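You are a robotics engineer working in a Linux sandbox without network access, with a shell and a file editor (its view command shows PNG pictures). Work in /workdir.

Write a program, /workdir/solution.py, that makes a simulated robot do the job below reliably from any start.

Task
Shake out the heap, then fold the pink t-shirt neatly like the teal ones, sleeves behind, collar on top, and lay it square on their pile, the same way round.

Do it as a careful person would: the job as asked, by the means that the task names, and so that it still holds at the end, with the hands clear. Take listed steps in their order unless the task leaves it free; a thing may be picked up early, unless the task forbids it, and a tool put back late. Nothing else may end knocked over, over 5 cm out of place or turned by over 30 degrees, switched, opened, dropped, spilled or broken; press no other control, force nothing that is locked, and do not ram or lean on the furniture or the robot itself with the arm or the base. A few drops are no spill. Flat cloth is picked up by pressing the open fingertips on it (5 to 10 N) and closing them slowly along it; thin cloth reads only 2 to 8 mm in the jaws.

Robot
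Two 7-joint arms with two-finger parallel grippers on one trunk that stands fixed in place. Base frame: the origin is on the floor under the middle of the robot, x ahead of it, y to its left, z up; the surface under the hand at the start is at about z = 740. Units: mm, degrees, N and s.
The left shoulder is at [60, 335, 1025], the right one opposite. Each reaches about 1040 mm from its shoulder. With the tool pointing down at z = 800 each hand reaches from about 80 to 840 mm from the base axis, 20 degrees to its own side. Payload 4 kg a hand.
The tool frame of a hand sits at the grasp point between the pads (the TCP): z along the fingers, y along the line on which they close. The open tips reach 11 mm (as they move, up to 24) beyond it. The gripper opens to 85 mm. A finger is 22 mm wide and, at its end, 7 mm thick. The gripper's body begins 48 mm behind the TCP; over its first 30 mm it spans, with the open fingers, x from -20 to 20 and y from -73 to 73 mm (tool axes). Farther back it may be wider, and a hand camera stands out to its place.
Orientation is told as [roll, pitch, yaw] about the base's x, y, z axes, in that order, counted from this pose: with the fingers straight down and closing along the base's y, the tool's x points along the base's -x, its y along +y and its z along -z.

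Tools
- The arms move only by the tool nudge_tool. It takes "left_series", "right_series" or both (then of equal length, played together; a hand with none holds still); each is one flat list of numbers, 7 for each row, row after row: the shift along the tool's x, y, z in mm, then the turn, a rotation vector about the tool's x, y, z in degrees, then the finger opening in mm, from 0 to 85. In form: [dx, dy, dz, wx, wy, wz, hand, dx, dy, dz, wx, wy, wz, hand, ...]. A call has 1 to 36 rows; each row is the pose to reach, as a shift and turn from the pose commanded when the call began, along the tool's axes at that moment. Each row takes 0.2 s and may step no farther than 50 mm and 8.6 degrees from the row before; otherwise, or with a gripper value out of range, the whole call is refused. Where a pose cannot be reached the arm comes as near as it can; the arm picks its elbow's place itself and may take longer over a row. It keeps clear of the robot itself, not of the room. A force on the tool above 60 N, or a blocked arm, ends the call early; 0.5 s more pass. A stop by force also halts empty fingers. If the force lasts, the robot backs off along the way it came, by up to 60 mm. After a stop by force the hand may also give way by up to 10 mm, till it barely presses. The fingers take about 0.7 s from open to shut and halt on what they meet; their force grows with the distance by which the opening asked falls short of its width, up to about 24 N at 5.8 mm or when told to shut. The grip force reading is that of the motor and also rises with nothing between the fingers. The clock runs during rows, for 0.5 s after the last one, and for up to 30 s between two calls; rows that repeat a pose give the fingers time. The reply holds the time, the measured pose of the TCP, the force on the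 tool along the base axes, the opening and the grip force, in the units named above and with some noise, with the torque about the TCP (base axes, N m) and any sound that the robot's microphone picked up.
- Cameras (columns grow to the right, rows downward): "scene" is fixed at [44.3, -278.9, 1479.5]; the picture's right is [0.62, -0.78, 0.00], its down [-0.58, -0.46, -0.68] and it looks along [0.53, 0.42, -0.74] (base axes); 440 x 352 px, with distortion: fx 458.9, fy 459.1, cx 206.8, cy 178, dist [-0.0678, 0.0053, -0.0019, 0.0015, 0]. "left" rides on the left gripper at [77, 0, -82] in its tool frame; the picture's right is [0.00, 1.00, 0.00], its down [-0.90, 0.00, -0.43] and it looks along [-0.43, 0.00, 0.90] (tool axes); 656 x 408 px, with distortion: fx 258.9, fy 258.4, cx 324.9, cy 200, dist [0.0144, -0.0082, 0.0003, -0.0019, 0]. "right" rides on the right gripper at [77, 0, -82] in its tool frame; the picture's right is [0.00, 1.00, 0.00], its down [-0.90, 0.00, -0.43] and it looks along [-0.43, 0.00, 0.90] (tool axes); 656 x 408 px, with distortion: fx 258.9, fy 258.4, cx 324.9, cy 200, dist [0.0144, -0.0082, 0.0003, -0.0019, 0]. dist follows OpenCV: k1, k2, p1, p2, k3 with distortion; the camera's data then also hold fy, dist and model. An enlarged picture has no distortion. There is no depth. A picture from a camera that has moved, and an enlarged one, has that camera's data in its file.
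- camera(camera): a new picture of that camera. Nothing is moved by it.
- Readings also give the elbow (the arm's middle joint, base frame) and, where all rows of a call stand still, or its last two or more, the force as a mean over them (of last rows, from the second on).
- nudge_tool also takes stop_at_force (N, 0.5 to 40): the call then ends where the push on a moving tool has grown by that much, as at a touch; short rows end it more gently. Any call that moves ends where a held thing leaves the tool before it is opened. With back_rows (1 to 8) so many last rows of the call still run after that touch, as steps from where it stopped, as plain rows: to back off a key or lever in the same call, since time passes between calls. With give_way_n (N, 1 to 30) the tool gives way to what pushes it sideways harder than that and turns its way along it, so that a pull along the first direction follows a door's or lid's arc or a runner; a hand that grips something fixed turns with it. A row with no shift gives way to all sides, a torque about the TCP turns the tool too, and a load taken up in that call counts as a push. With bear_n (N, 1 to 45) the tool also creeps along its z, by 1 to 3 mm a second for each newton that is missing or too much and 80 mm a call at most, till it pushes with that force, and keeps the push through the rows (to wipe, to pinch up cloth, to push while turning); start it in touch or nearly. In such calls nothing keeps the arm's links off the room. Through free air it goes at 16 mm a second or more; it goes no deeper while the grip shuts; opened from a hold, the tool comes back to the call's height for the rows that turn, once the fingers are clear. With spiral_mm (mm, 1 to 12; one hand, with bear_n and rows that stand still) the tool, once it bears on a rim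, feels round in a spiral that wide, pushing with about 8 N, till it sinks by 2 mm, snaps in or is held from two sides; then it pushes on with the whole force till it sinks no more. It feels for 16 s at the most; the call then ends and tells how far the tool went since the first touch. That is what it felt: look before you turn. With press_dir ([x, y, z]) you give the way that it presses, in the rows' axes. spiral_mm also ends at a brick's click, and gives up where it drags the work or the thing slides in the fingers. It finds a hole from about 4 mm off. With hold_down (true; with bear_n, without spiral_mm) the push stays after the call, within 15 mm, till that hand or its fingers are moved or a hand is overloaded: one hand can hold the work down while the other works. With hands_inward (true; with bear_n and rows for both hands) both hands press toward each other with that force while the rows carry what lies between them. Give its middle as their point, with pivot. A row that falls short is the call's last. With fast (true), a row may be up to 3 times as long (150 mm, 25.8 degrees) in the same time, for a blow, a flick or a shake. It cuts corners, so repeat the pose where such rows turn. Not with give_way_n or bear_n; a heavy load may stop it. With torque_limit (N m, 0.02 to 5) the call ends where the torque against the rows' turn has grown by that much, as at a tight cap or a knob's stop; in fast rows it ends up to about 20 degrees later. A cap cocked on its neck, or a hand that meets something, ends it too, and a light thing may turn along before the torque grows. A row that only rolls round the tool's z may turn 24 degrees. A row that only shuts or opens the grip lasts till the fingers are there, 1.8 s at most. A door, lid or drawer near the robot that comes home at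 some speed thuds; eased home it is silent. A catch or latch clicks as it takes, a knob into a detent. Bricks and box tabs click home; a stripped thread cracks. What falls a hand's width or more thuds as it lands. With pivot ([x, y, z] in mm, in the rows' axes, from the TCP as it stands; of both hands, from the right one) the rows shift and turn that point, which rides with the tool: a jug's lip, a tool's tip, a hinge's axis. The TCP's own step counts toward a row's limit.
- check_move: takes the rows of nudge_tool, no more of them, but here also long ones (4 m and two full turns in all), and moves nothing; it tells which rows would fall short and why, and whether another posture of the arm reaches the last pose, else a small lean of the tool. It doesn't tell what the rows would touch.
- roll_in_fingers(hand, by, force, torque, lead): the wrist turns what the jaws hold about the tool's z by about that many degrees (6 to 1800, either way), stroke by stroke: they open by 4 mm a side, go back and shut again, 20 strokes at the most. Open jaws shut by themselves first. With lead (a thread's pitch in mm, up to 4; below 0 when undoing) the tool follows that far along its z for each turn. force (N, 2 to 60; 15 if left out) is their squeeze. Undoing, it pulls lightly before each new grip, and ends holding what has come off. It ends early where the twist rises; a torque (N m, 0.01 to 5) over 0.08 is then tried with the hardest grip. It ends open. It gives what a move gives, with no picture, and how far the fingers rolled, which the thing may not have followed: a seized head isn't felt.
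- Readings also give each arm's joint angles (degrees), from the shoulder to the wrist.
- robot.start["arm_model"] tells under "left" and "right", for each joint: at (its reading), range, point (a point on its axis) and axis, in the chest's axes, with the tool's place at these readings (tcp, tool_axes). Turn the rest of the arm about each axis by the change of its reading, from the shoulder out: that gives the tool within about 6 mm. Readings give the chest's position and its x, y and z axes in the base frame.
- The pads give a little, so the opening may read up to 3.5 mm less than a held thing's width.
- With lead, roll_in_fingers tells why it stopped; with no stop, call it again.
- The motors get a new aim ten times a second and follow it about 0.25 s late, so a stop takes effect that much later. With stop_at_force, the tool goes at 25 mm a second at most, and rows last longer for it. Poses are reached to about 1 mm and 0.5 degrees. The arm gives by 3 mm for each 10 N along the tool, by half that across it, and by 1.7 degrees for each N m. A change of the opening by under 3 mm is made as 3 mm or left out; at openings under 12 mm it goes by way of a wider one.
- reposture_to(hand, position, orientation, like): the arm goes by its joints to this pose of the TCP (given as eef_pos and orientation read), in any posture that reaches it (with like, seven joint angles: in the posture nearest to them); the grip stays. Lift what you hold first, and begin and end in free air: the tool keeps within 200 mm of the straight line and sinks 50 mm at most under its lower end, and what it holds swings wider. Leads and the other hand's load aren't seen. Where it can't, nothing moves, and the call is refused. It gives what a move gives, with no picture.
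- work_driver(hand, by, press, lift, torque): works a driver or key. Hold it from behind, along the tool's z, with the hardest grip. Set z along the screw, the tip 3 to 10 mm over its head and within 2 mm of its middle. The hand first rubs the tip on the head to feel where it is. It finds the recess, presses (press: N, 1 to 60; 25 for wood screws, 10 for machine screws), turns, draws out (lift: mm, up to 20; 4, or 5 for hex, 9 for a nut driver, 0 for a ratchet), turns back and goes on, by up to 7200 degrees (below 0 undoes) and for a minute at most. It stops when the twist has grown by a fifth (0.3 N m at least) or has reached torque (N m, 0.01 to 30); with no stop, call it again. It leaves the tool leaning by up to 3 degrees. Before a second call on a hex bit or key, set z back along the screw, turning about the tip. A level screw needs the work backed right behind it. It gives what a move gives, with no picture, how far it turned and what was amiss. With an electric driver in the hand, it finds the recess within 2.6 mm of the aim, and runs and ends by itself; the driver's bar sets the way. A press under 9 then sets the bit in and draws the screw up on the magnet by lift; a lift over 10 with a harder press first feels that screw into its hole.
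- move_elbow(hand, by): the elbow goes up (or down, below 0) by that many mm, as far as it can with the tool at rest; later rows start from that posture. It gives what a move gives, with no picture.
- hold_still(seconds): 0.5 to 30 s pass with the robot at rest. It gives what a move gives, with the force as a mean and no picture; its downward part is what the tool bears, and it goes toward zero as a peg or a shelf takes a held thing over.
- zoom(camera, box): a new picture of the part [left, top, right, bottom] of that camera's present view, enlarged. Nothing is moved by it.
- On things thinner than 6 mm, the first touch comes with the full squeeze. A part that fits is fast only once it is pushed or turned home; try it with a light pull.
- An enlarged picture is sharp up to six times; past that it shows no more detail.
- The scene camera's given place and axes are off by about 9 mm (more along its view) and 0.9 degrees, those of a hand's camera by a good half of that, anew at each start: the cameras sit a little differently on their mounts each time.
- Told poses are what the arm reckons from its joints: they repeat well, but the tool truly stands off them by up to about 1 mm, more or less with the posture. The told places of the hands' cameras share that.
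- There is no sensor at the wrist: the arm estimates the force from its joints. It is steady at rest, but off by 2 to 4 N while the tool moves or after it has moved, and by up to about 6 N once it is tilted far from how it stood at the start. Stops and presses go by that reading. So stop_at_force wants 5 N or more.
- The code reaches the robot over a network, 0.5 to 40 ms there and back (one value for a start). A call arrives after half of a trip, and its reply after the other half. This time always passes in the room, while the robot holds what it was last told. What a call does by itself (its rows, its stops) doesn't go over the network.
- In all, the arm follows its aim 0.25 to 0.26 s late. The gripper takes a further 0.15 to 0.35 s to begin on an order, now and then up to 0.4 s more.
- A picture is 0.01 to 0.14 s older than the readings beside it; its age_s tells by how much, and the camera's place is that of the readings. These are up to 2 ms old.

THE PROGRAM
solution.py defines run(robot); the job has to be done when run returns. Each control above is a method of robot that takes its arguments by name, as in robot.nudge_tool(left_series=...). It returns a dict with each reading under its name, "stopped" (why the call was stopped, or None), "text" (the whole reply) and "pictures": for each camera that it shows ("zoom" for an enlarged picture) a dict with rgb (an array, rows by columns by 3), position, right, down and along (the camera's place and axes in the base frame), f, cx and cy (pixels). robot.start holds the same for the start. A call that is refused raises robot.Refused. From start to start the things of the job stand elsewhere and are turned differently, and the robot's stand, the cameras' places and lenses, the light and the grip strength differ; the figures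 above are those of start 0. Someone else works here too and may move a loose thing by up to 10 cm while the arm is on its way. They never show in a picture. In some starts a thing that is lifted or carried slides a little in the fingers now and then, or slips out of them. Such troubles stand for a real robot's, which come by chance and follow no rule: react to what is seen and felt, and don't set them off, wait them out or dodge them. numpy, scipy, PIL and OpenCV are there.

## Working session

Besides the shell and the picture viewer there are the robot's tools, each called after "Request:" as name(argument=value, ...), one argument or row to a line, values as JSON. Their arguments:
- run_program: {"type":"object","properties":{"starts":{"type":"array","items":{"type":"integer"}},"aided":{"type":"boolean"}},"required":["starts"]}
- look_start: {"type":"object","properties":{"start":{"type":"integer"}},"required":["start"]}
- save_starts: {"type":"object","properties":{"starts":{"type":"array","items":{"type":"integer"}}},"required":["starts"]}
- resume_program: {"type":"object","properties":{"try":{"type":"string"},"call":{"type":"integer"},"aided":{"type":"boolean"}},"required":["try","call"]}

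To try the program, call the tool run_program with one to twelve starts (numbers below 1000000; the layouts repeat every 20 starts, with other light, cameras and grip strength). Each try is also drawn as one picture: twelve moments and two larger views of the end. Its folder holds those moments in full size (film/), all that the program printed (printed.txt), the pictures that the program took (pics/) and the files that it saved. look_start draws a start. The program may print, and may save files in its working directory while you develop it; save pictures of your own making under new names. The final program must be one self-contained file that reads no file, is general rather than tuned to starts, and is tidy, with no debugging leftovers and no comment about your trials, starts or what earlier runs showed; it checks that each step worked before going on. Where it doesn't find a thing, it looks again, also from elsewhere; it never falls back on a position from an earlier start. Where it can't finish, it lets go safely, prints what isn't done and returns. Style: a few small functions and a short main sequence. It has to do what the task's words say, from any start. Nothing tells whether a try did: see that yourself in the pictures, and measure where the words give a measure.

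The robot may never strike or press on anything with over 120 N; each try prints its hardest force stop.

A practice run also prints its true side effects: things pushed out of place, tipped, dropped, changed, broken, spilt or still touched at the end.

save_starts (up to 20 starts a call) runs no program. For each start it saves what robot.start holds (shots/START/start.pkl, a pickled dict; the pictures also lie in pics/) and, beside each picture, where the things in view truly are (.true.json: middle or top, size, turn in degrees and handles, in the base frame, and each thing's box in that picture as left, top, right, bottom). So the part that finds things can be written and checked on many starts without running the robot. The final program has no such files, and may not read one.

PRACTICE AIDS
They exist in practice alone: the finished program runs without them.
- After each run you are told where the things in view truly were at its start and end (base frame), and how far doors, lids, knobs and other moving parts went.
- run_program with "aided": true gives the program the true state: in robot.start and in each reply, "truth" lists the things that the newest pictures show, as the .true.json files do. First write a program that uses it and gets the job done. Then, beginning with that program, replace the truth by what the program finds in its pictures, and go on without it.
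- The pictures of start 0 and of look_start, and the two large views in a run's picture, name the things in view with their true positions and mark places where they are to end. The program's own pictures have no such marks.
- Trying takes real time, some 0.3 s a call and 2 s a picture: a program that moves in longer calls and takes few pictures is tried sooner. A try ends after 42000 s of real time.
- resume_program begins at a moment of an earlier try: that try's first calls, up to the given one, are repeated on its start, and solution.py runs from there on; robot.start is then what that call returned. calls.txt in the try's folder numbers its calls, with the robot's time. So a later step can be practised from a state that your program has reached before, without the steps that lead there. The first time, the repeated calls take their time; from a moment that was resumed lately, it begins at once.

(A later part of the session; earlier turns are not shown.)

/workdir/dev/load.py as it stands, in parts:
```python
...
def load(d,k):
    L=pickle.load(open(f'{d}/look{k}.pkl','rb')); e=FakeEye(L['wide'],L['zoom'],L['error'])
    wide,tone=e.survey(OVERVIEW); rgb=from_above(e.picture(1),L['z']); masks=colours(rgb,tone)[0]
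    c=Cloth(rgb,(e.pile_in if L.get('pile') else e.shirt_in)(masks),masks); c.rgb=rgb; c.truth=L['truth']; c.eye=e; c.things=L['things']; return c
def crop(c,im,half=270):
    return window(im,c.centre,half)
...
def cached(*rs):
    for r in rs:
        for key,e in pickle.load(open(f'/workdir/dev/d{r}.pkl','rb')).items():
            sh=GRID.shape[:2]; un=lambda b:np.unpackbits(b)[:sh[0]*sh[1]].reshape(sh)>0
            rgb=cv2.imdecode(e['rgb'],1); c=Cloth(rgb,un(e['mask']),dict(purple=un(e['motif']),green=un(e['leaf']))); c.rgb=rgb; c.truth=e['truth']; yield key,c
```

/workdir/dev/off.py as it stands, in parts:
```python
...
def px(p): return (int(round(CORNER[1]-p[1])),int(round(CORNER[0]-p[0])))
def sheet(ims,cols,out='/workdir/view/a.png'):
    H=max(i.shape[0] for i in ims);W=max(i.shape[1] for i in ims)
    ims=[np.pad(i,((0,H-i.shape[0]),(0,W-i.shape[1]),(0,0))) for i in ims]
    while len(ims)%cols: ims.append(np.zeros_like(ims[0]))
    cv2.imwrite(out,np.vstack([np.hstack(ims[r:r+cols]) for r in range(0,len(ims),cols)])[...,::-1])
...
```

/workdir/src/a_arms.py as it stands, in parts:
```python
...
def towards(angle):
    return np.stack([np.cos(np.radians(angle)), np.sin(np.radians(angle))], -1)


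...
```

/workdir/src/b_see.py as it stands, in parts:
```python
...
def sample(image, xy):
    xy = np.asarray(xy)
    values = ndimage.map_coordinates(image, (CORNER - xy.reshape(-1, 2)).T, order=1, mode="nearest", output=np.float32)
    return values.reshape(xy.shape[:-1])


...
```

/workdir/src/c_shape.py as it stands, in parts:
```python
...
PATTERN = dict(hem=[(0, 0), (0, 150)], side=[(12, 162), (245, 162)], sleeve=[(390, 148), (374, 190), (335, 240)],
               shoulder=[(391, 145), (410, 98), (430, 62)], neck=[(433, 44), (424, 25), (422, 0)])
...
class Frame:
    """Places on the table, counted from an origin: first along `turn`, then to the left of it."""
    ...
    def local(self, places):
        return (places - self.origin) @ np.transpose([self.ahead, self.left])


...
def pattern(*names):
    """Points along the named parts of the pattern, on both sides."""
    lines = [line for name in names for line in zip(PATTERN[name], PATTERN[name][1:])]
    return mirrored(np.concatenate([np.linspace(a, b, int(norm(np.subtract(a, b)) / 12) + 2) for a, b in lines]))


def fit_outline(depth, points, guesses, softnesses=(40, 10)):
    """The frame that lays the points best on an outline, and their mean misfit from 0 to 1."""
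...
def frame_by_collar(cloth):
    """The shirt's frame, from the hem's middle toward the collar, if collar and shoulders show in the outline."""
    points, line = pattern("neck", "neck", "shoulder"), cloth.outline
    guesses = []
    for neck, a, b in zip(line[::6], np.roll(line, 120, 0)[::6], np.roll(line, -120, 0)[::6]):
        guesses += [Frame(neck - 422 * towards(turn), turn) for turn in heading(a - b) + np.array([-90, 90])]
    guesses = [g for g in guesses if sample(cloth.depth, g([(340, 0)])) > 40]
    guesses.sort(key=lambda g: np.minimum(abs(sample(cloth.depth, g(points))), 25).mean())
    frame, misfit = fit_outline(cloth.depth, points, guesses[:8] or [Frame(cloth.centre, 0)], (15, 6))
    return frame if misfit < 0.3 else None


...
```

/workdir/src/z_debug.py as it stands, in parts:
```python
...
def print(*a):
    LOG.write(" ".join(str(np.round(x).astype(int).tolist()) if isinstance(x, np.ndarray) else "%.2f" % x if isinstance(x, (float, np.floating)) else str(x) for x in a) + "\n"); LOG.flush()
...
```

```bash
cd /workdir; cat src/e_main.py src/z_debug.py dev/load.py dev/dry.py dev/st.sh dev/looks.py dev/mk.sh
```

```text
WIDE = [150]


def run(robot):
    arms = Arms(robot)
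    eye = Eye(arms)
    park(arms, ["right"])
    eye.calibrate()
    last, spot, hold, setbacks, lays = [], OVERVIEW, None, 0, 0
    first = int(robot.truth["centre"][0]) % 3
    for cycle in range(10):
        try:
            cloth = eye.shirt(spot)
            if lays == 3 or cycle == 9:
                break
            WIDE[0] = (150, 120, 180)[(first + lays) % 3]
            frame, face_up = shirt_frame(cloth)
            grips, hem = frame and shoulder_grips(cloth, frame, face_up), find_hem(cloth)
            if grips and setbacks < 2:
                hold = "shoulders"
                lays += 1
            elif hem and setbacks < 2:
                hold, grips = "swap" if hold == "hem" and cloth.motif.sum() < 200 else "hem", tip_grips(cloth, hem)
            else:
                hold, grips = "tips", tip_grips(cloth, choose_tips(cloth, last))
            print("HOLD", hold, WIDE, face_up)
            scoop(arms, eye, grips, 42 if len(grips) == 1 else 48)
            last, spot = hang_and_trail(arms, eye, *grips) if len(grips) == 1 else spread_out(arms, eye, hold)
            setbacks = 0
        except Setback as why:
            print("SETBACK", why)
            hold, setbacks = None, setbacks + 1
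            last, spot = put_down(arms, eye)


import time, pickle
LOG = open("log.txt", "w")
def print(*a):
    LOG.write(" ".join(str(np.round(x).astype(int).tolist()) if isinstance(x, np.ndarray) else "%.2f" % x if isinstance(x, (float, np.floating)) else str(x) for x in a) + "\n"); LOG.flush()
ints = lambda v: [int(round(x)) for x in v]


class Spy:
    def __init__(self, robot):
        self.r, self.start, self.Refused, self.clock, self.n = robot, robot.start, robot.Refused, robot.start["clock"], 0
        self.truth, self.pics, self.things = None, {}, {}
        self.note(robot.start)

    def note(self, r):
        for t in r.get("truth", []):
            self.things[t["name"] + (str(int(t["centre"][2] > 770)) if "teal" in t["name"] else "")] = t
            if t["name"].startswith("pink"): self.truth = t

    def __getattr__(self, name):
        def call(**k):
            t0 = time.time(); self.n += 1
            try:
                r = getattr(self.r, name)(**k)
            except self.Refused as e:
                print("  #%d" % self.n, name, "REFUSED", str(e)[:200]); self.n -= 1; raise
            self.note(r)
            if name in ("camera", "zoom"): self.pics[name] = list(r["pictures"].values())[0]
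            hs = [h for h in HANDS if h + "_series" in k or k.get("hand") == h]
            odd = [l[:170] for l in r["text"].split("\n") if "reach" in l or "sound" in l or "hear" in l]
            if hs:
                print("  #%d" % self.n, name[:3], "t%.0f+%.1f" % (r["clock"], r["clock"] - self.clock), "real%.0f" % (time.time() - t0), ("STOP " + r["stopped"][:110]) if r["stopped"] else "", *odd,
                      *["%s%s w%.1f F%s e%d q7=%d" % (h[0], ints(r[h + "_eef_pos"]), r[h + "_gripper_width"], ints(r[h + "_ft_force"]), r[h + "_elbow"][1], r[h + "_joint angles"][6]) for h in hs])
            self.clock = r.get("clock", self.clock)
            return r
        return call


NLOOK = [0]
_shirt = Eye.shirt
def shirt(self, spot=OVERVIEW, z=TABLE + 5):
    c = _shirt(self, spot, z); spy = self.arms.robot; NLOOK[0] += 1; t = spy.truth
    pickle.dump(dict(wide=spy.pics["camera"], zoom=spy.pics["zoom"], error=self.error, truth=t, things=spy.things, z=z), open("look%d.pkl" % NLOOK[0], "wb"))
    fix = lambda p: {**p, "position": p["position"] + image_plane(p) @ self.error}
    im, zm = from_above(fix(spy.pics["camera"]), z), from_above(fix(spy.pics["zoom"]), z)
    im = np.where(zm.min(-1, keepdims=True) > 12, zm, im)
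    im = np.clip(im * (160 / np.median(im[c.mask].max(-1))), 0, 255).astype(np.uint8)
    if t and spy.start.get("truth"):
        for k, p in enumerate(t["own_corners"] + [t["neck"]]):
            cv2.putText(im, "HhSsN"[k], (int(CORNER[1] - p[1]) - 7, int(CORNER[0] - p[0]) + 7), 0, 0.8, (255, 255, 0), 2)
        cv2.putText(im, "%.2f" % t["lies_open"], (400, 160), 0, 1.0, (255, 255, 0), 2)
        print("LOOK", NLOOK[0], "area", c.area // 1000, "motif", c.motif.sum(), "open", t["lies_open"], [ints(p) for p in t["own_corners"] + [t["neck"]]])
    else:
        print("LOOK", NLOOK[0], "area", c.area // 1000, "motif", c.motif.sum())
    SHOWN[:] = [im]; show([])
    return c
Eye.shirt = shirt
SHOWN = []
def show(marks):
    im = SHOWN[0]
    for p, n in marks:
        a, b = (tuple(int(v) for v in (CORNER - q)[::-1]) for q in (p, p + 46 * n))
        cv2.line(im, a, b, (0, 255, 255), 3); cv2.circle(im, a, 5, (0, 255, 255), -1)
    cv2.imwrite("look%d.png" % NLOOK[0], im[100:760, 220:1100, ::-1])
_scoop = scoop
def scoop(arms, eye, grips, *a, **k):
    if SHOWN: show([g[:2] for g in grips.values()])
    print("SCOOP", *[x for h, g in grips.items() for x in (h, g[0], int(heading(g[1])))])
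    return _scoop(arms, eye, grips, *a, **k)
_run = run
def run(robot):
    try:
        _run(Spy(robot))
    except Exception:
        import traceback; print(traceback.format_exc())
exec(open('/workdir/dev/off.py').read())
def load(d,k):
    L=pickle.load(open(f'{d}/look{k}.pkl','rb')); e=FakeEye(L['wide'],L['zoom'],L['error'])
    wide,tone=e.survey(OVERVIEW); rgb=from_above(e.picture(1),L['z']); masks=colours(rgb,tone)[0]
    c=Cloth(rgb,(e.pile_in if L.get('pile') else e.shirt_in)(masks),masks); c.rgb=rgb; c.truth=L['truth']; c.eye=e; c.things=L['things']; return c
def crop(c,im,half=270):
    return window(im,c.centre,half)
def bright(c): return np.clip(c.rgb*(190/np.median(c.rgb[c.mask].max(-1))),0,255).astype(np.uint8)
def looks(run):
    for d in runs(run):
        for k in range(1,60):
            if os.path.exists(f'{d}/look{k}.pkl'): yield d,k
def cache(run):
    D={}
    for d,k in looks(run):
        c=load(d,k)
        D[run,num(d),k]=dict(rgb=cv2.imencode('.jpg',bright(c),[cv2.IMWRITE_JPEG_QUALITY,97])[1],**{n:np.packbits(getattr(c,n)) for n in ('mask','motif','leaf')},truth=c.truth)
    pickle.dump(D,open(f'/workdir/dev/d{run}.pkl','wb'))
def cached(*rs):
    for r in rs:
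        for key,e in pickle.load(open(f'/workdir/dev/d{r}.pkl','rb')).items():
            sh=GRID.shape[:2]; un=lambda b:np.unpackbits(b)[:sh[0]*sh[1]].reshape(sh)>0
            rgb=cv2.imdecode(e['rgb'],1); c=Cloth(rgb,un(e['mask']),dict(purple=un(e['motif']),green=un(e['leaf']))); c.rgb=rgb; c.truth=e['truth']; yield key,c
exec(open('/workdir/dev/load.py').read())
class Dry:
    class Refused(Exception): pass
    def __init__(s,files,verbose=False):
        s.start=pickle.load(open('/workdir/shots/0/start.pkl','rb')); s.r={k:v for k,v in s.start.items() if k!='pictures'}; s.files=list(files); s.L=pickle.load(open(s.files[0],'rb')); s.v=verbose; s.truth=s.L['truth']; s.worst={}
    def reply(s): return {**s.r,'stopped':None,'text':''}
    def check(s,h,p,R):
        Q=elbow_up(h,p,R); n=norm(from_shoulder(h,p)-WRIST*R[:,2])
        if abs(Q[6])>150 or abs(Q[5])>108 or not 290<n<712: print('   !!',h,p.round(),'n',int(n),np.round(Q).astype(int))
    def set(s,h,p,R):
        s.r[h+'_eef_pos']=list(p); s.r[h+'_orientation']=list(Rot.from_matrix(R@DOWN).as_euler('xyz',degrees=True))
    def reposture_to(s,hand,position,orientation,like):
        R=rot(*orientation[::-1]); s.set(hand,position,R); s.check(hand,np.array(position),R); return s.reply()
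    def nudge_tool(s,fast=False,stop_at_force=None,**k):
        for h in HANDS:
            if h+'_series' not in k: continue
            rows=np.array(k[h+'_series']).reshape(-1,7); assert len(rows)<=36
            if stop_at_force: rows=np.array([rows[0]*[.2,.2,.2,0,0,0,1]])
            p0,R0=np.array(s.r[h+'_eef_pos']),rot(*s.r[h+'_orientation'][::-1]); pp,RR=p0,R0
            for r in rows:
                p,R=p0+R0@r[:3],R0@Rot.from_rotvec(r[3:6],degrees=True).as_matrix()
                assert norm(p-pp)<=(150 if fast else 50) and angle_between(R,RR)<=(25.8 if fast else 8.6),(p,pp); pp,RR=p,R; s.check(h,p,R)
            s.set(h,p,R); s.r[h+'_gripper_width']=max(3,rows[-1][6])
            if s.v: print('  ',h,len(rows),p.round(),np.round(s.r[h+'_orientation']))
        return {**s.reply(),'stopped':'force'} if stop_at_force else s.reply()
    def hold_still(s,**k): return s.reply()
    def camera(s,camera):
        if s.files: s.L=pickle.load(open(s.files.pop(0),'rb'))
        return {'pictures':{'left':s.L['wide']}}
    def zoom(s,camera,box): return {'pictures':{'zoom':s.L['zoom']}}
Eye.calibrate=lambda s:None
def _shirt(s,spot=OVERVIEW,z=TABLE+5):
    wide,masks,tone=s.survey(spot,z); rgb,masks=s.closer(wide,tone,s.shirt_in(masks),z); return Cloth(rgb,s.shirt_in(masks),masks)
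Eye.shirt=_shirt
for d in $(ls -d runs/$1_* | sort -V); do echo ${d#*start}: $(grep -E "LOOK|SETBACK|HOLD|Error|WIDTH|^fit|letting|^NOTE" $d/log.txt | sed -E 's/LOOK ([0-9]+) area ([0-9]+) motif ([0-9]+)( open ([0-9.]+))?.*/|L\1:\2,\5/; s/HOLD (..)[a-z]*/\1/; s/WIDTH [a-z]+ ([0-9]+).*/w\1/; s/fit.* /f/; s/ (True|False)//; s/(ti|he|sw) \[...\]/\1/' | cut -c1-80); done
import sys,glob,cv2,numpy as np,re
run=sys.argv[1]; sc=float(sys.argv[2]); sel=sys.argv[3].split(','); per=int(sys.argv[4]) if len(sys.argv)>4 else 2
only=sys.argv[5].split(',') if len(sys.argv)>5 else None
rows=[]
for d in sorted(glob.glob(f'runs/{run}_*'),key=lambda d:int(re.findall(r'start(\d+)',d)[0])):
    s=re.findall(r'start(\d+)',d)[0]
    if only and s not in only: continue
    r=[]
    for k in sel:
        fs=sorted(glob.glob(f'{d}/look*.png'),key=lambda f:int(re.findall(r'look(\d+)',f)[0]))
        f=(fs[int(k)] if -int(k)<=len(fs) else '') if k.startswith('-') else f'{d}/look{k}.png' if k.isdigit() else f'{d}/{k}.png'
        im=cv2.imread(f) if glob.glob(f) else None
        if im is None: im=np.zeros((10,10,3),np.uint8)
        im=cv2.resize(im,None,fx=sc,fy=sc,interpolation=cv2.INTER_AREA); cv2.putText(im,f'{s}:{k}',(2,12),0,0.45,(255,255,255),1); r.append(im)
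    rows.append(r)
H=max(i.shape[0] for r in rows for i in r);W=max(i.shape[1] for r in rows for i in r)
rows=[np.hstack([np.pad(i,((0,H-i.shape[0]),(0,W-i.shape[1]),(0,0))) for i in r]) for r in rows]
while len(rows)%per: rows.append(np.zeros_like(rows[0]))
cv2.imwrite('view/a.png',np.vstack([np.hstack(rows[i:i+per]) for i in range(0,len(rows),per)]))
cd /workdir; cat src/[a-z]_*.py > solution.py; python3 -m py_compile solution.py
```

```bash
cd /workdir; cat dev/act.py; ls; ls dev; ls tries 2>/dev/null | tail -50
```

```text
def tip_length(w):
    return np.interp(w, (0, 30, 50, 70, 85), (23.7, 23.3, 20.9, 16, 11))


def park(A, hands=HANDS):
    for h in sorted(hands, key=lambda h: A.pose[h][0]):
        A.place(h, **at((470, 280 * SIDE[h]), 1040, yaw=180 * SIDE[h], pitch=0, roll=0))


def yaw_for(h, p, across):
    """A yaw whose jaws close across the given direction, or level ones where the hand has to lean."""
    d = from_shoulder(h, [*p, TABLE + 24])
    if not in_reach(d * [1.01, 1.01, 1], DOWN):
        return heading(d) + 180 * SIDE[h]
    return (heading(across) - 90) % 180 + 90 - 360 * (h == 'right')


def pinch(A, spots, w=50, z0=None, press=1.5):
    z0 = TABLE if z0 is None else z0
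    park = {h: at((430, 330 * SIDE[h]), 1100, pitch=0) for h in HANDS if h not in spots}
    A.go({**park, **{h: at(p, 920, yaw=y, pitch=0, roll=0, grip=w) for h, (p, y) in spots.items()}}, {h: at(p, 850) for h, (p, y) in spots.items()}, step=120)
    keys = [{h: dict(z=z0 + tip_length(w) + 15) for h in spots}, {h: dict(z=z0 + tip_length(w) - press) for h in spots}]
    gs = [w * .8, w * .6, w * .4, w * .2, 0, 0, 0]
    for i, g in enumerate(gs):
        keys.append({h: dict(grip=g, z=z0 + tip_length(([w] + gs)[i]) - press, yaw=y + 0.7 * (i % 2 == 0)) for h, (p, y) in spots.items()})
    A.go(*keys)


def release(A, hands, w=45):
    A.go({h: dict(grip=w, z=A.pose[h][2] + 2) for h in hands}, {h: dict(z=A.pose[h][2] + 4) for h in hands}, {h: dict(z=A.pose[h][2] + 6) for h in hands},
         {h: dict(z=A.pose[h][2] + 30) for h in hands}, {h: dict(z=A.pose[h][2] + 120) for h in hands})


def near(m, p, r=35):
    """grasp spot and outward direction for the tip of the mask nearest to p"""
    P = GRID[m]; p = P[np.argmin(np.linalg.norm(P - p[:2], axis=1))]
    D = np.linalg.norm(P - p, axis=1)
    return P[D < r].mean(0), unit(p - P[D < 70].mean(0))


def both(c, z, a, w, **k):
    e = np.array([-np.sin(np.radians(a)), np.cos(np.radians(a))])
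    return {h: at(np.array(c) + SIDE[h] * e * w / 2, z, **{n: (v[h] if isinstance(v, dict) else v) for n, v in k.items()}) for h in HANDS}


def hang_and_lay(A, h, yc, x_end):
    A.go({h: dict(z=900)}, {h: at((620, yc), 1330, yaw=180 * SIDE[h])}, *[{h: at((620 + dx, yc), 1330 + dz)} for dx, dz in ((-70, -70), (0, 0), (-70, -70), (0, 0))],
         {h: at((760, yc), 1290)}, step=120)
    A.go({h: at((750, yc), 1170)}, {h: at((560, yc), 930)}, {h: at((x_end, yc), 785)}, step=90)
    release(A, [h])


def level_grip(h, p, jaw):
    """Yaw and pitch that close the jaws along `jaw` at p with both tips level, or as nearly along it as reach allows."""
    d = from_shoulder(h, [*p, TABLE + 24]) * [1.005, 1.005, 1]
    for swing in (0, 15, -15, 30, -30, 45, -45, 60, -60, 75, -75, 90):
        yaw = (heading(jaw) + swing) % 180 + 90
        for pitch in sorted(range(-32, 33, 4), key=abs):
            if in_reach(d, rot(yaw, pitch)):
                return yaw - 360 * (h == "right"), pitch
    return heading(d) + 180 * SIDE[h], 0


def scoop(A, spots, w=44, thick=0.0, press=1.5, over=850, z0=None, swivel={}):
    """spots: hand -> (point that the inner finger holds, outward direction[, (yaw, pitch)])."""
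    z0 = TABLE if z0 is None else z0
    keys = [{h: at((430, 330 * SIDE[h]), 1100, pitch=0) for h in HANDS if h not in spots}] + [{} for _ in range(10)]
    gs = [w, w, w, w, w * .8, w * .6, w * .4, w * .2, 0, 0, 0]
    for h, (p, n, *given) in spots.items():
        yaw, pitch = given[0] if given else level_grip(h, p + n * w / 2, n)
        s = np.sign(rot(yaw)[:2, 1] @ n)
        roll = -s * np.degrees(np.arcsin(thick / w))
        R = rot(yaw, pitch, roll)
        for i, g in enumerate(gs):
            lag = gs[max(i - 1, 0)]
            inner, outer = (R @ [0, k * s * lag / 2, tip_length(lag)] for k in (-1, 1))
            z = z0 - press - outer[2] + 10 * abs(np.sin(np.radians(pitch))) + 0.6 * thick * (1 - lag / w) ** 2
            keys[i][h] = at(p - inner[:2], (over + 70, over, z + 15)[i] if i < 3 else z, yaw=yaw + 0.7 * (i % 2), pitch=pitch, roll=roll, grip=g)
    park(A)
    for h in sorted(spots, key=lambda h: -keys[0][h]["x"]):
        A.place(h, swivel=swivel.get(h, 0), **keys[0][h])
    A.go(*keys[1:2], step=120)
    A.go(*keys[2:])


def withdraw(A):
    for h in sorted(HANDS, key=lambda h: A.pose[h][0]):
        A.go({h: at((A.pose[h][0], 200 * SIDE[h] + (A.pose['left'][1] + A.pose['right'][1]) / 2), 960)}, step=120)


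def peek(A, hands):
    for h in hands:
        A.robot.zoom(camera=h, box=[200, 170, 460, 350])


def carry_over(A, moves, rise, end_z, n=9):
    """moves: hand -> shift; carries what the hands hold along an arch."""
    start = {h: A.pose[h].copy() for h in moves}
    keys = []
    for a in np.linspace(0, np.pi, n + 1)[1:]:
        t = (1 - np.cos(a)) / 2
        keys.append({h: at(start[h][:2] + t * d, start[h][2] + rise * np.linalg.norm(d) / 2 * np.sin(a) + t * end_z) for h, d in moves.items()})
    return A.go(*keys, step=49)


def let_go(A, away, w=22):
    p = {h: A.pose[h].copy() for h in away}
    A.go(*[{h: at(p[h][:2] + s * away[h], p[h][2] + z, grip=w) for h in away} for s, z in ((1, 1), (2, 2), (4, 4), (20, 14), (35, 50), (35, 95))])


def closeup(A, c, name, z=TABLE + 5):
    """zoomed near-vertical view of the spot c from the left hand"""
    park(A, ['right'])
    A.place('left', **at((c[0] - 110, c[1]), 1130, yaw=180, pitch=22, roll=0))
    A.go({'left': dict(grip=85)})
    r = A.robot.camera(camera='left'); t = T(r)
    pic = A.robot.zoom(camera='left', box=[160, 20, 490, 300])['pictures']['zoom']
    G = np.stack(np.meshgrid(np.arange(c[0] + 260, c[0] - 260, -1.), np.arange(c[1] + 280, c[1] - 280, -1.), indexing='ij'), -1)
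    uv = project(pic, np.dstack([G, np.full(G.shape[:2], z)])).astype(np.float32)
    im = cv2.remap(pic['rgb'], uv[..., 0], uv[..., 1], cv2.INTER_LINEAR)
    px = lambda p: (int(c[1] + 280 - p[1]), int(c[0] + 260 - p[0]))
    if t:
        for k, p in enumerate(t['own_corners'] + [t['neck']]):
            cv2.putText(im, 'HhSsN'[k], (px(p)[0] - 4, px(p)[1] + 4), 0, 0.45, (255, 255, 0), 1)
    for P in r.get('truth', []):
        if 'teal' in P['name'] and P['centre'][2] > 770 and z > 780:
            e = np.array([np.cos(np.radians(P['yaw'])), np.sin(np.radians(P['yaw']))]); n = np.array([-e[1], e[0]])
            cv2.polylines(im, [np.array([px(P['centre'][:2] + i * 94.5 * e + j * 114.5 * n) for i, j in ((1, 1), (1, -1), (-1, -1), (-1, 1))])], True, (0, 255, 255))
    cv2.imwrite(name + '.png', im[..., ::-1])
    return t


def oblique(A, c):
    """low side view of the spot c from the right hand"""
    park(A, ['left'])
    A.go({'left': dict(x=300, y=500, z=1100)}, step=120)
    A.place('right', **at((c[0] - 40, c[1] - 260), 860, yaw=-90, pitch=62, roll=0))
    A.go({'right': dict(grip=85)})
    A.robot.zoom(camera='right', box=[180, 60, 470, 260])


def scene(A, box=(110, 130, 330, 330)):
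    A.robot.zoom(camera='scene', box=list(box))
__pycache__
dev
pics
runs
shots
solution.py
src
start0
view
act.py
base.py
cam.py
d017.pkl
d018.pkl
dry.py
k2.py
k3.py
kin.py
lay.py
layouts.py
lg.sh
load.py
looks.py
m.py
mk.sh
mont.py
o.py
off.py
see.py
st.sh
t1.py
vis.py
```

```bash
cd /workdir; cat dev/off.py dev/m.py dev/layouts.py dev/lg.sh; ls runs | tr '\n' ' '; ls runs/013*; ls runs/011*; ls runs/012*
```

```text
import sys,os,pickle,glob,re,json,time
for f in sorted(glob.glob('/workdir/src/[a-y]_*.py')): exec(compile(open(f).read(),f,'exec'))
os.chdir('/workdir')
def runs(n): return sorted(glob.glob(f'/workdir/runs/{n}_*'),key=lambda d:int(re.findall(r'start(\d+)',d)[0]))
def num(d): return int(re.findall(r'start(\d+)',d)[0])
def px(p): return (int(round(CORNER[1]-p[1])),int(round(CORNER[0]-p[0])))
def sheet(ims,cols,out='/workdir/view/a.png'):
    H=max(i.shape[0] for i in ims);W=max(i.shape[1] for i in ims)
    ims=[np.pad(i,((0,H-i.shape[0]),(0,W-i.shape[1]),(0,0))) for i in ims]
    while len(ims)%cols: ims.append(np.zeros_like(ims[0]))
    cv2.imwrite(out,np.vstack([np.hstack(ims[r:r+cols]) for r in range(0,len(ims),cols)])[...,::-1])
class FakeEye(Eye):
    def __init__(s,wide,zoom,error=np.zeros(2)):
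        Eye.__init__(s,None); s.w,s.z,s.error=wide,zoom,error
    def hover(s,*a): pass
    def picture(s,box=None):
        p=s.z if box else s.w; return {**p,'position':p['position']+image_plane(p)@s.error}
import sys,cv2,numpy as np
out=sys.argv[1]; cols=int(sys.argv[2]); sc=float(sys.argv[3]); fs=sys.argv[4:]
ims=[]
for f in fs:
    im=cv2.imread(f); im=cv2.resize(im,None,fx=sc,fy=sc,interpolation=cv2.INTER_AREA if sc<1 else cv2.INTER_CUBIC)
    cv2.putText(im,'/'.join(f.split('/')[1:2]+f.split('/')[-1:])[:-4],(3,13),0,0.45,(0,255,255),1); ims.append(im)
H=max(i.shape[0] for i in ims);W=max(i.shape[1] for i in ims)
ims=[np.pad(i,((0,H-i.shape[0]),(0,W-i.shape[1]),(0,0))) for i in ims]
while len(ims)%cols: ims.append(np.zeros_like(ims[0]))
cv2.imwrite(out,np.vstack([np.hstack(ims[r:r+cols]) for r in range(0,len(ims),cols)]))
import json,glob,numpy as np,cv2
L={}
for s in range(20):
    T={}
    for f in glob.glob(f'shots/{s}/pics/*.true.json'):
        d=json.load(open(f))
        for t in (d if isinstance(d,list) else d.get('things',d)):
            k=t['name']
            if 'teal' in k: k='teal%d'%(t['centre'][2]>770)
            T[k]=t
    L[s]=T
if __name__=='__main__':
    ims=[]
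    for s,T in L.items():
        im=np.full((220,300,3),255,np.uint8)
        P=lambda p:(int((600-p[1])/4),int((1000-p[0])/4))
        for k,t in T.items():
            if 'size' in t and 'yaw' in t:
                a=np.radians(t['yaw']);e=np.array([np.cos(a),np.sin(a)]);n=np.array([-e[1],e[0]]);c=np.array(t['centre'][:2])
                cv2.polylines(im,[np.array([P(c+i*e*t['size'][0]/2+j*n*t['size'][1]/2) for i,j in((1,1),(1,-1),(-1,-1),(-1,1))])],True,(0,0,0))
        print(s,[(k,t['centre'][:2],t.get('yaw')) for k,t in T.items() if k in('teal1','washing tub')])
        sh=np.array([[330,-50],[345,-125],[405,-235],[480,-200],[475,-157],[730,-157],[730,157],[475,157],[480,200],[405,235],[345,125],[330,50]])
        yc=T['teal1']['centre'][1]-370
        cv2.polylines(im,[np.array([P(p+[0,yc]) for p in sh])],True,(200,0,200))
        cv2.line(im,P((200,0)),P((260,0)),(0,0,255));cv2.putText(im,str(s),(3,14),0,.5,(0,0,0));im[0]=0;im[:,0]=0
        ims.append(im)
    cv2.imwrite('view/a.png',np.vstack([np.hstack(ims[i:i+5]) for i in range(0,20,5)]))
sed 's/stopped in row.*got/STOP/; s/\.[0-9]\b//g; s/.*own_corners.: //; s/; the commanded pose.*one//; s/, / /g' runs/$1/log.txt | cut -c1-${2:-200}
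002_start0 003_start0 004_start0 004_start1 004_start4 005_start0 005_start1 005_start10 005_start11 005_start2 005_start3 005_start4 005_start5 005_start6 005_start7 005_start8 005_start9 006_start12 006_start3 007_start0 007_start1 007_start4 007_start5 008_start4 009_start4 010_start4 011_start4 012_start4 013_start4 014_start0 014_start1 014_start11 014_start12 014_start15 014_start18 014_start2 014_start3 014_start5 014_start7 014_start8 014_start9 015_start0 016_start0 017_start0 017_start1 017_start10 017_start11 017_start2 017_start3 017_start4 017_start5 017_start6 017_start7 017_start8 017_start9 018_start0 018_start1 018_start12 018_start13 018_start14 018_start15 018_start2 018_start3 018_start4 018_start5 018_start6 018_start7 c4.png
calls.txt
film
film.png
log.txt
pics
printed.txt
solution.py
c1.png
c2.png
c3.png
c4.png
calls.txt
film
film.png
log.txt
pics
printed.txt
solution.py
c4.png
calls.txt
film
film.png
log.txt
pics
printed.txt
solution.py
```

```bash
cd /workdir; for r in 011 012 013; do echo "== $r"; sed -n '/^def run(robot)/,/^$/p' runs/${r}_start4/solution.py | head -70; done; python3 dev/m.py view/a.png 3 0.75 runs/011_start4/c?.png runs/012_start4/c4.png runs/013_start4/c4.png 2>&1 | tail -1; ls runs/01[0-3]_start4/*.png
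```

```text
== 011
def run(robot):
    A = Arms(robot)
    t = closeup(A, (500, -30), 'c1')
    home(A)
    o = np.array([703., -27]); n = unit(o - t['neck'][:2]); e = np.array([-n[1], n[0]])
    out = e
    sl = o - 325 * n + out * (180 - 28); hem = o - 18 * n + out * (157 - 24)
    scoop(A, {'left': (sl, out), 'right': (hem, out)})
    carry_over(A, {g: -2 * ((p - o) @ out - 88) * out for g, p in (('left', sl), ('right', hem))}, 0.7, 16)
    let_go(A, {g: -out for g in HANDS})
    withdraw(A)
    t = closeup(A, (500, -30), 'c2')
    home(A)
    a = heading(n); N = np.array(t['neck'][:2]); L = (o - N) @ n
    c = o - L * n
    scoop(A, {h: (c + 32 * n + SIDE[h] * 74 * e, -n, (a + 90 * SIDE[h], 24)) for h in HANDS}, w=50, thick=4)
    peek(A, HANDS)
    carry_over(A, {h: n * (L + 33 - 64) for h in HANDS}, 0.85, 14, n=12)
    peek(A, HANDS)
    let_go(A, {g: n for g in HANDS})
    t = closeup(A, (560, -30), 'c3')
    P = pile(A)
    home(A)
    c = c + n * 215
    scoop(A, {h: (c + 38 * n + SIDE[h] * 68 * e, -n, (a + 90 * SIDE[h], 35)) for h in HANDS}, w=58, thick=8)
    peek(A, HANDS)
    f = P['yaw'] + 90; d = np.array([np.cos(np.radians(f)), np.sin(np.radians(f))])
    edge = np.array(P['centre'][:2]) - d * 114.5
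    now = (A.pose['left'][:2] + A.pose['right'][:2]) / 2; W = np.linalg.norm(A.pose['left'][:2] - A.pose['right'][:2])
    A.go(both(now + 30 * n, 860, a, W), both(now + 100 * n, 940, a, W), both(now + 150 * n, 980, a, W))
    scene(A); peek(A, HANDS)
    yaw = {h: f + 90 * SIDE[h] for h in HANDS}
    A.go(both(edge + 270 * d, 975, f, W, yaw=yaw, roll=0))
    robot.camera(camera='scene')
    A.go(*[both(edge + u * d, z + 25, f, W) for u, z in ((250, 945), (150, 930), (85, 885), (50, 830), (38, 805))])
    peek(A, HANDS)
    let_go(A, {g: -d for g in HANDS}, w=35)
    withdraw(A)
    closeup(A, P['centre'][:2], 'c4')
    robot.camera(camera='scene')
== 012
def run(robot):
    A = Arms(robot)
    P = pile(A)
    n = unit([405, 10]); e = np.array([-n[1], n[0]]); a = heading(n); c = np.array([521., -29])
    scoop(A, {h: (c + 38 * n + SIDE[h] * 68 * e, -n, (a + 90 * SIDE[h], 35)) for h in HANDS}, w=58, thick=8)
    peek(A, HANDS)
    f = P['yaw'] + 90; d = np.array([np.cos(np.radians(f)), np.sin(np.radians(f))])
    edge = np.array(P['centre'][:2]) - d * 114.5
    now = (A.pose['left'][:2] + A.pose['right'][:2]) / 2; W = np.linalg.norm(A.pose['left'][:2] - A.pose['right'][:2])
    A.go(both(now + 30 * n, 860, a, W), both(now + 100 * n, 940, a, W), both(now + 150 * n, 980, a, W))
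    scene(A); peek(A, HANDS)
    yaw = {h: f + 90 * SIDE[h] for h in HANDS}
    A.go(both(edge + 270 * d, 975, f, W, yaw=yaw, roll=0))
    robot.camera(camera='scene')
    A.go(*[both(edge + u * d, z + 25, f, W) for u, z in ((250, 945), (150, 930), (85, 885), (50, 830), (38, 805))])
    peek(A, HANDS)
    let_go(A, {g: -d for g in HANDS}, w=35)
    withdraw(A)
    closeup(A, P['centre'][:2], 'c4')
    robot.camera(camera='scene')
== 013
def run(robot):
    A = Arms(robot)
    P = dict(yaw=-95, centre=[416, 388])
    n = unit([405, 10]); e = np.array([-n[1], n[0]]); a = heading(n); c = np.array([672., -27])
    scoop(A, {h: (c + SIDE[h] * 66 * e, n, (a + 90 * SIDE[h], 35)) for h in HANDS}, w=70, thick=8)
    peek(A, HANDS)
    f = P['yaw'] + 90; d = np.array([np.cos(np.radians(f)), np.sin(np.radians(f))])
    edge = np.array(P['centre'][:2]) - d * 114.5
    now = (A.pose['left'][:2] + A.pose['right'][:2]) / 2; W = np.linalg.norm(A.pose['left'][:2] - A.pose['right'][:2])
    A.go(both(now - 30 * n, 860, a, W), both(now - 90 * n, 925, a, W), both(now - 150 * n, 960, a, W))
    scene(A, (120, 150, 320, 350))
    yaw = {h: f + 90 * SIDE[h] for h in HANDS}
    A.go(both(edge - 35 * d, 950, f, W, yaw=yaw, roll=0))
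    A.go(*[both(edge + u * d, z + 25, f, W) for u, z in ((-20, 910), (70, 900), (130, 865), (162, 825), (172, 806))])
    peek(A, HANDS)
    let_go(A, {g: d for g in HANDS}, w=35)
    withdraw(A)
    closeup(A, P['centre'][:2], 'c4', 802)
    oblique(A, P['centre'][:2])
runs/010_start4/c1.png
runs/010_start4/c2.png
runs/010_start4/c3.png
runs/010_start4/c4.png
runs/010_start4/film.png
runs/011_start4/c1.png
runs/011_start4/c2.png
runs/011_start4/c3.png
runs/011_start4/c4.png
runs/011_start4/film.png
runs/012_start4/c4.png
runs/012_start4/film.png
runs/013_start4/c4.png
runs/013_start4/film.png
```

```bash
cd /workdir; python3 dev/m.py view/a.png 3 0.8 runs/011_start4/c1.png runs/011_start4/c2.png runs/011_start4/c3.png runs/011_start4/c4.png runs/012_start4/c4.png runs/013_start4/c4.png; cat runs/013_start4/printed.txt | tail -20; python3 -c "
import json;d=json.load(open('shots/0/pics/000_scene.true.json'));print(json.dumps(d)[:3000])"
```

```text
{"time_s": 0.0, "things": [{"name": "pink t-shirt", "centre": [443.0, 0.0, 768.0], "corners": [[360.0, -56.0, 778.0], [434.0, -120.0, 752.0], [541.0, 53.0, 751.0], [412.0, 122.0, 747.0]], "top_z": 813.0, "own_corners": [[466.0, -62.0, 742.0], [518.0, 13.0, 742.0], [522.0, 54.0, 741.0], [403.0, -85.0, 741.0]], "lies_open": 0.2, "neck": [401.0, 92.0, 742.0], "box": [166, 208, 279, 310]}, {"name": "folded teal t-shirt", "centre": [403.0, 333.0, 779.0], "size": [189.0, 229.0, 21.0], "yaw": -85.0, "tilt": 0, "foot_top_z": [769.0, 790.0], "box": [27, 140, 149, 232]}, {"name": "folded teal t-shirt", "centre": [415.0, 340.0, 758.0], "size": [189.0, 229.0, 21.0], "yaw": -87.0, "tilt": 0, "foot_top_z": [746.0, 770.0], "box": [37, 176, 150, 235]}, {"name": "ironing pad", "centre": [408.0, 338.0, 744.0], "size": [250.0, 240.0, 8.0], "yaw":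 -86.0, "tilt": 0, "foot_top_z": [740.0, 748.0], "box": [12, 136, 171, 255]}, {"name": "washing tub", "centre": [635.0, -333.0, 780.0], "size": [340.0, 250.0, 80.0], "yaw": 172.0, "tilt": 0, "foot_top_z": [740.0, 820.0], "box": [333, 179, 444, 367]}]}
```

View /workdir/view/a.png

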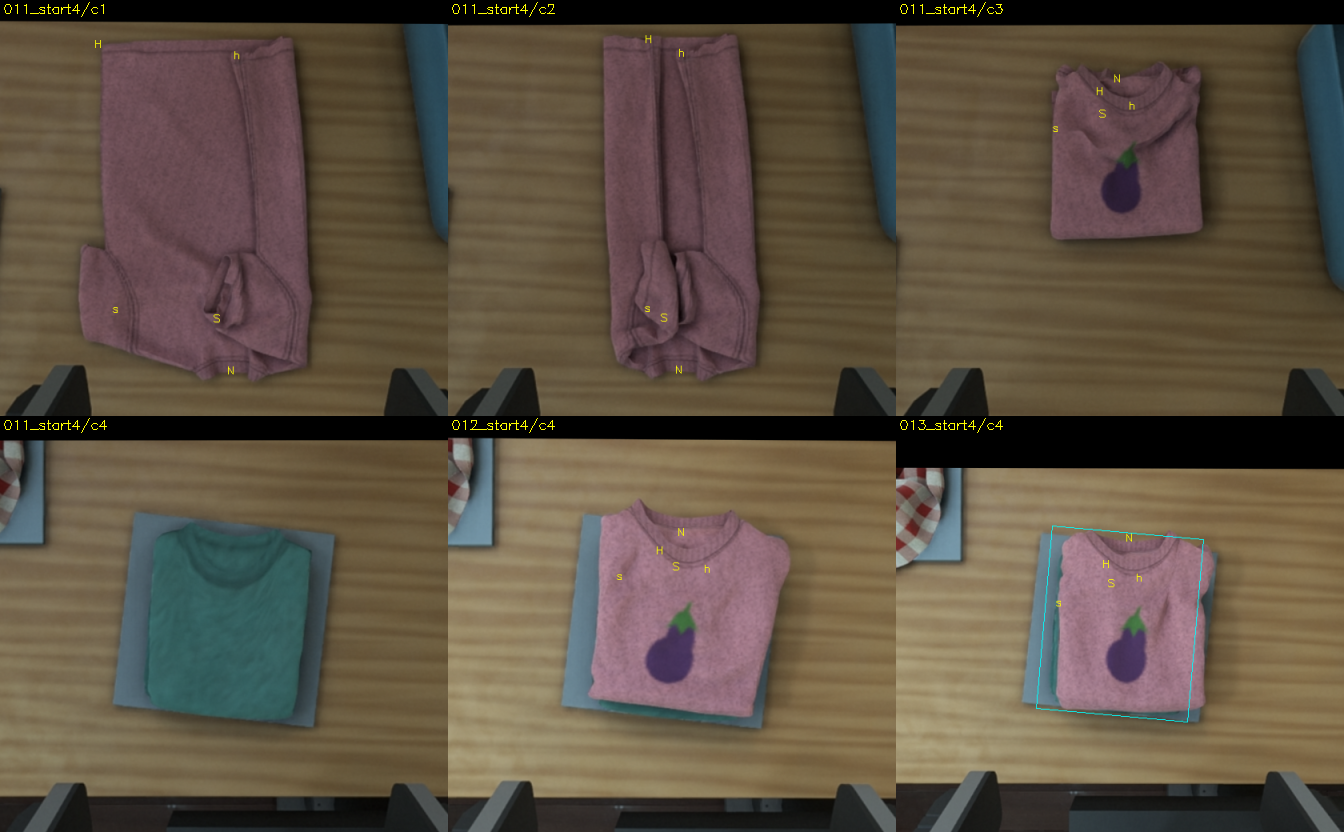

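```bash
cd /workdir; sed -i 's/misfit < 0.3 else/misfit < 0.2 else/' src/c_shape.py; cat > /tmp/f1.py <<'E'
exec(open('/workdir/dev/load.py').read())
ims=[]
for key,c in cached('017','018'):
    if c.area<112000: continue
    pts=pattern('hem','side','shoulder','neck')
    gs=[Frame(c.centre-225*towards(t),t) for t in (180,160,200,0,90,-90)]
    t0=time.time()
    f,m=fit_outline(c.depth,pts,gs)
    res={n:sample(c.depth,f(pattern(n))) for n in ('hem','side','shoulder','neck','sleeve')}
    L=f.local(c.outline); sl=[(L[L[:,0]>240,1]*s).max() for s in (1,-1)]
    if m>0.45: continue
    print(key,'open',c.truth['lies_open'],'area',c.area//1000,'motif',c.motif.sum(),'m %.2f'%m,'turn',int(f.turn),{n[:2]:(int(r.min()),int(r.max())) for n,r in res.items()},np.round(sl),'%.1fs'%(time.time()-t0))
    im=c.rgb.copy()
    for p in f(pattern(*PATTERN)): cv2.circle(im,px(p),2,(0,255,255),-1)
    im=cv2.resize(crop(c,im,270),(270,270),interpolation=cv2.INTER_AREA); cv2.putText(im,'%s.%d:%d %.2f m%.2f'%(key[0][1:],*key[1:],c.truth['lies_open'],m),(2,12),0,.45,(255,255,255),1); ims.append((m,im))
ims.sort(key=lambda x:x[0])
sheet([i for m,i in ims[:30]],6)
E
python3 /tmp/f1.py
```

```text
('017', 0, 10) open 0.76 area 122 motif 2127 m 0.42 turn -173 {'he': (-24, 3), 'si': (-28, 17), 'sh': (-26, 5), 'ne': (-29, -17), 'sl': (-108, 1)} [161. 136.] 0.1s
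('017', 2, 9) open 0.89 area 135 motif 0 m 0.29 turn -156 {'he': (-23, 3), 'si': (-18, 1), 'sh': (-17, 1), 'ne': (-13, 1), 'sl': (-54, 2)} [201. 245.] 0.0s
('017', 8, 4) open 0.77 area 121 motif 2183 m 0.34 turn 5 {'he': (-14, 1), 'si': (-53, 2), 'sh': (-44, 0), 'ne': (-18, 8), 'sl': (-81, -3)} [158. 199.] 0.0s
('017', 8, 9) open 0.85 area 133 motif 1967 m 0.24 turn 4 {'he': (-19, 2), 'si': (-22, 10), 'sh': (-4, 5), 'ne': (0, 8), 'sl': (-64, 4)} [202. 185.] 0.0s
('018', 0, 4) open 0.79 area 126 motif 2228 m 0.18 turn 10 {'he': (-6, 1), 'si': (-19, 3), 'sh': (-22, 6), 'ne': (-15, 2), 'sl': (-110, -17)} [143. 186.] 0.0s
('018', 0, 5) open 0.76 area 121 motif 0 m 0.35 turn -179 {'he': (-5, 2), 'si': (-2, 3), 'sh': (-75, -17), 'ne': (-79, -64), 'sl': (-63, -12)} [233. 181.] 0.0s
('018', 2, 10) open 0.84 area 127 motif 2019 m 0.33 turn 155 {'he': (-5, 0), 'si': (-12, 13), 'sh': (-54, -2), 'ne': (-52, -6), 'sl': (-67, -7)} [231. 206.] 0.0s
('018', 3, 9) open 0.94 area 142 motif 0 m 0.21 turn 8 {'he': (-8, 1), 'si': (-16, 1), 'sh': (-6, 2), 'ne': (0, 9), 'sl': (-14, 0)} [240. 236.] 0.0s
('018', 4, 8) open 0.83 area 126 motif 0 m 0.37 turn 169 {'he': (-7, 1), 'si': (-6, 1), 'sh': (-78, -17), 'ne': (-81, -61), 'sl': (-49, 7)} [238. 252.] 0.1s
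('018', 4, 9) open 0.8 area 122 motif 0 m 0.35 turn 175 {'he': (-3, 2), 'si': (-1, 3), 'sh': (-92, -43), 'ne': (-95, -77), 'sl': (-60, 0)} [246. 254.] 0.0s
('018', 5, 4) open 0.87 area 137 motif 2228 m 0.21 turn 3 {'he': (-12, 0), 'si': (-16, -3), 'sh': (-12, 4), 'ne': (-14, 0), 'sl': (-35, 13)} [206. 238.] 0.0s
('018', 5, 5) open 0.91 area 141 motif 0 m 0.26 turn 179 {'he': (-12, 1), 'si': (-9, 2), 'sh': (-40, 1), 'ne': (-41, -12), 'sl': (-18, 6)} [249. 244.] 0.0s
('018', 5, 6) open 0.91 area 142 motif 0 m 0.13 turn -172 {'he': (-5, 2), 'si': (-7, 8), 'sh': (-3, 8), 'ne': (-7, 0), 'sl': (-47, 8)} [209. 208.] 0.0s
('018', 5, 7) open 0.96 area 150 motif 0 m 0.12 turn 179 {'he': (-1, 5), 'si': (-1, 4), 'sh': (0, 7), 'ne': (0, 5), 'sl': (-28, 7)} [236. 227.] 0.0s
('018', 7, 7) open 0.82 area 130 motif 0 m 0.31 turn 0 {'he': (-7, 1), 'si': (-26, -1), 'sh': (-18, 1), 'ne': (-2, 14), 'sl': (-64, -1)} [182. 196.] 0.1s
('018', 7, 8) open 0.74 area 117 motif 0 m 0.39 turn 101 {'he': (-14, 3), 'si': (-52, 3), 'sh': (-66, 2), 'ne': (-9, 14), 'sl': (-137, -5)} [110. 206.] 0.0s
('018', 7, 9) open 0.74 area 117 motif 0 m 0.38 turn 101 {'he': (-14, 3), 'si': (-51, 2), 'sh': (-65, 4), 'ne': (-9, 14), 'sl': (-135, -5)} [110. 205.] 0.0s
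('018', 7, 10) open 0.74 area 117 motif 0 m 0.39 turn 101 {'he': (-14, 3), 'si': (-52, 3), 'sh': (-65, 3), 'ne': (-10, 13), 'sl': (-136, -5)} [110. 205.] 0.1s
('018', 12, 4) open 0.78 area 123 motif 2270 m 0.36 turn 2 {'he': (-23, 2), 'si': (-15, 2), 'sh': (-29, 0), 'ne': (-32, -24), 'sl': (-74, -2)} [177. 167.] 0.0s
('018', 12, 5) open 0.78 area 121 motif 0 m 0.45 turn 0 {'he': (-43, 1), 'si': (-41, 15), 'sh': (-47, 0), 'ne': (-15, 1), 'sl': (-108, -5)} [206. 177.] 0.1s
('018', 12, 8) open 0.86 area 133 motif 2246 m 0.29 turn -157 {'he': (-3, 2), 'si': (-23, 5), 'sh': (-29, -4), 'ne': (-2, 8), 'sl': (-88, 11)} [174. 245.] 0.1s
('018', 13, 4) open 0.85 area 130 motif 1829 m 0.41 turn 0 {'he': (-18, 0), 'si': (-22, 5), 'sh': (-19, -1), 'ne': (-24, 2), 'sl': (-52, 3)} [188. 225.] 0.1s
('018', 13, 5) open 0.91 area 139 motif 0 m 0.20 turn -172 {'he': (-13, 1), 'si': (-8, 1), 'sh': (-9, 7), 'ne': (-18, 2), 'sl': (-40, 4)} [206. 211.] 0.0s
('018', 13, 6) open 0.99 area 149 motif 0 m 0.03 turn -175 {'he': (-3, 1), 'si': (-1, 3), 'sh': (-3, 0), 'ne': (-3, 7), 'sl': (-3, 8)} [246. 248.] 0.0s
('018', 13, 7) open 0.99 area 149 motif 0 m 0.04 turn -176 {'he': (-3, 2), 'si': (-1, 2), 'sh': (-3, 3), 'ne': (-6, 5), 'sl': (-22, 11)} [251. 228.] 0.0s
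('018', 14, 5) open 0.94 area 144 motif 0 m 0.27 turn -171 {'he': (-4, 1), 'si': (-2, 4), 'sh': (-32, 0), 'ne': (-32, -14), 'sl': (-20, 9)} [253. 250.] 0.0s
('018', 14, 6) open 0.98 area 150 motif 0 m 0.06 turn 179 {'he': (-1, 4), 'si': (-1, 4), 'sh': (-1, 5), 'ne': (0, 5), 'sl': (-17, 9)} [252. 224.] 0.0s
('018', 14, 7) open 0.92 area 143 motif 0 m 0.07 turn -177 {'he': (-3, 5), 'si': (-4, 4), 'sh': (-5, 9), 'ne': (-1, 3), 'sl': (-45, 8)} [198. 197.] 0.0s
('018', 15, 7) open 0.95 area 141 motif 2207 m 0.07 turn 3 {'he': (-3, 0), 'si': (-5, -1), 'sh': (-7, 1), 'ne': (-6, 0), 'sl': (-36, 0)} [207. 238.] 0.0s
```

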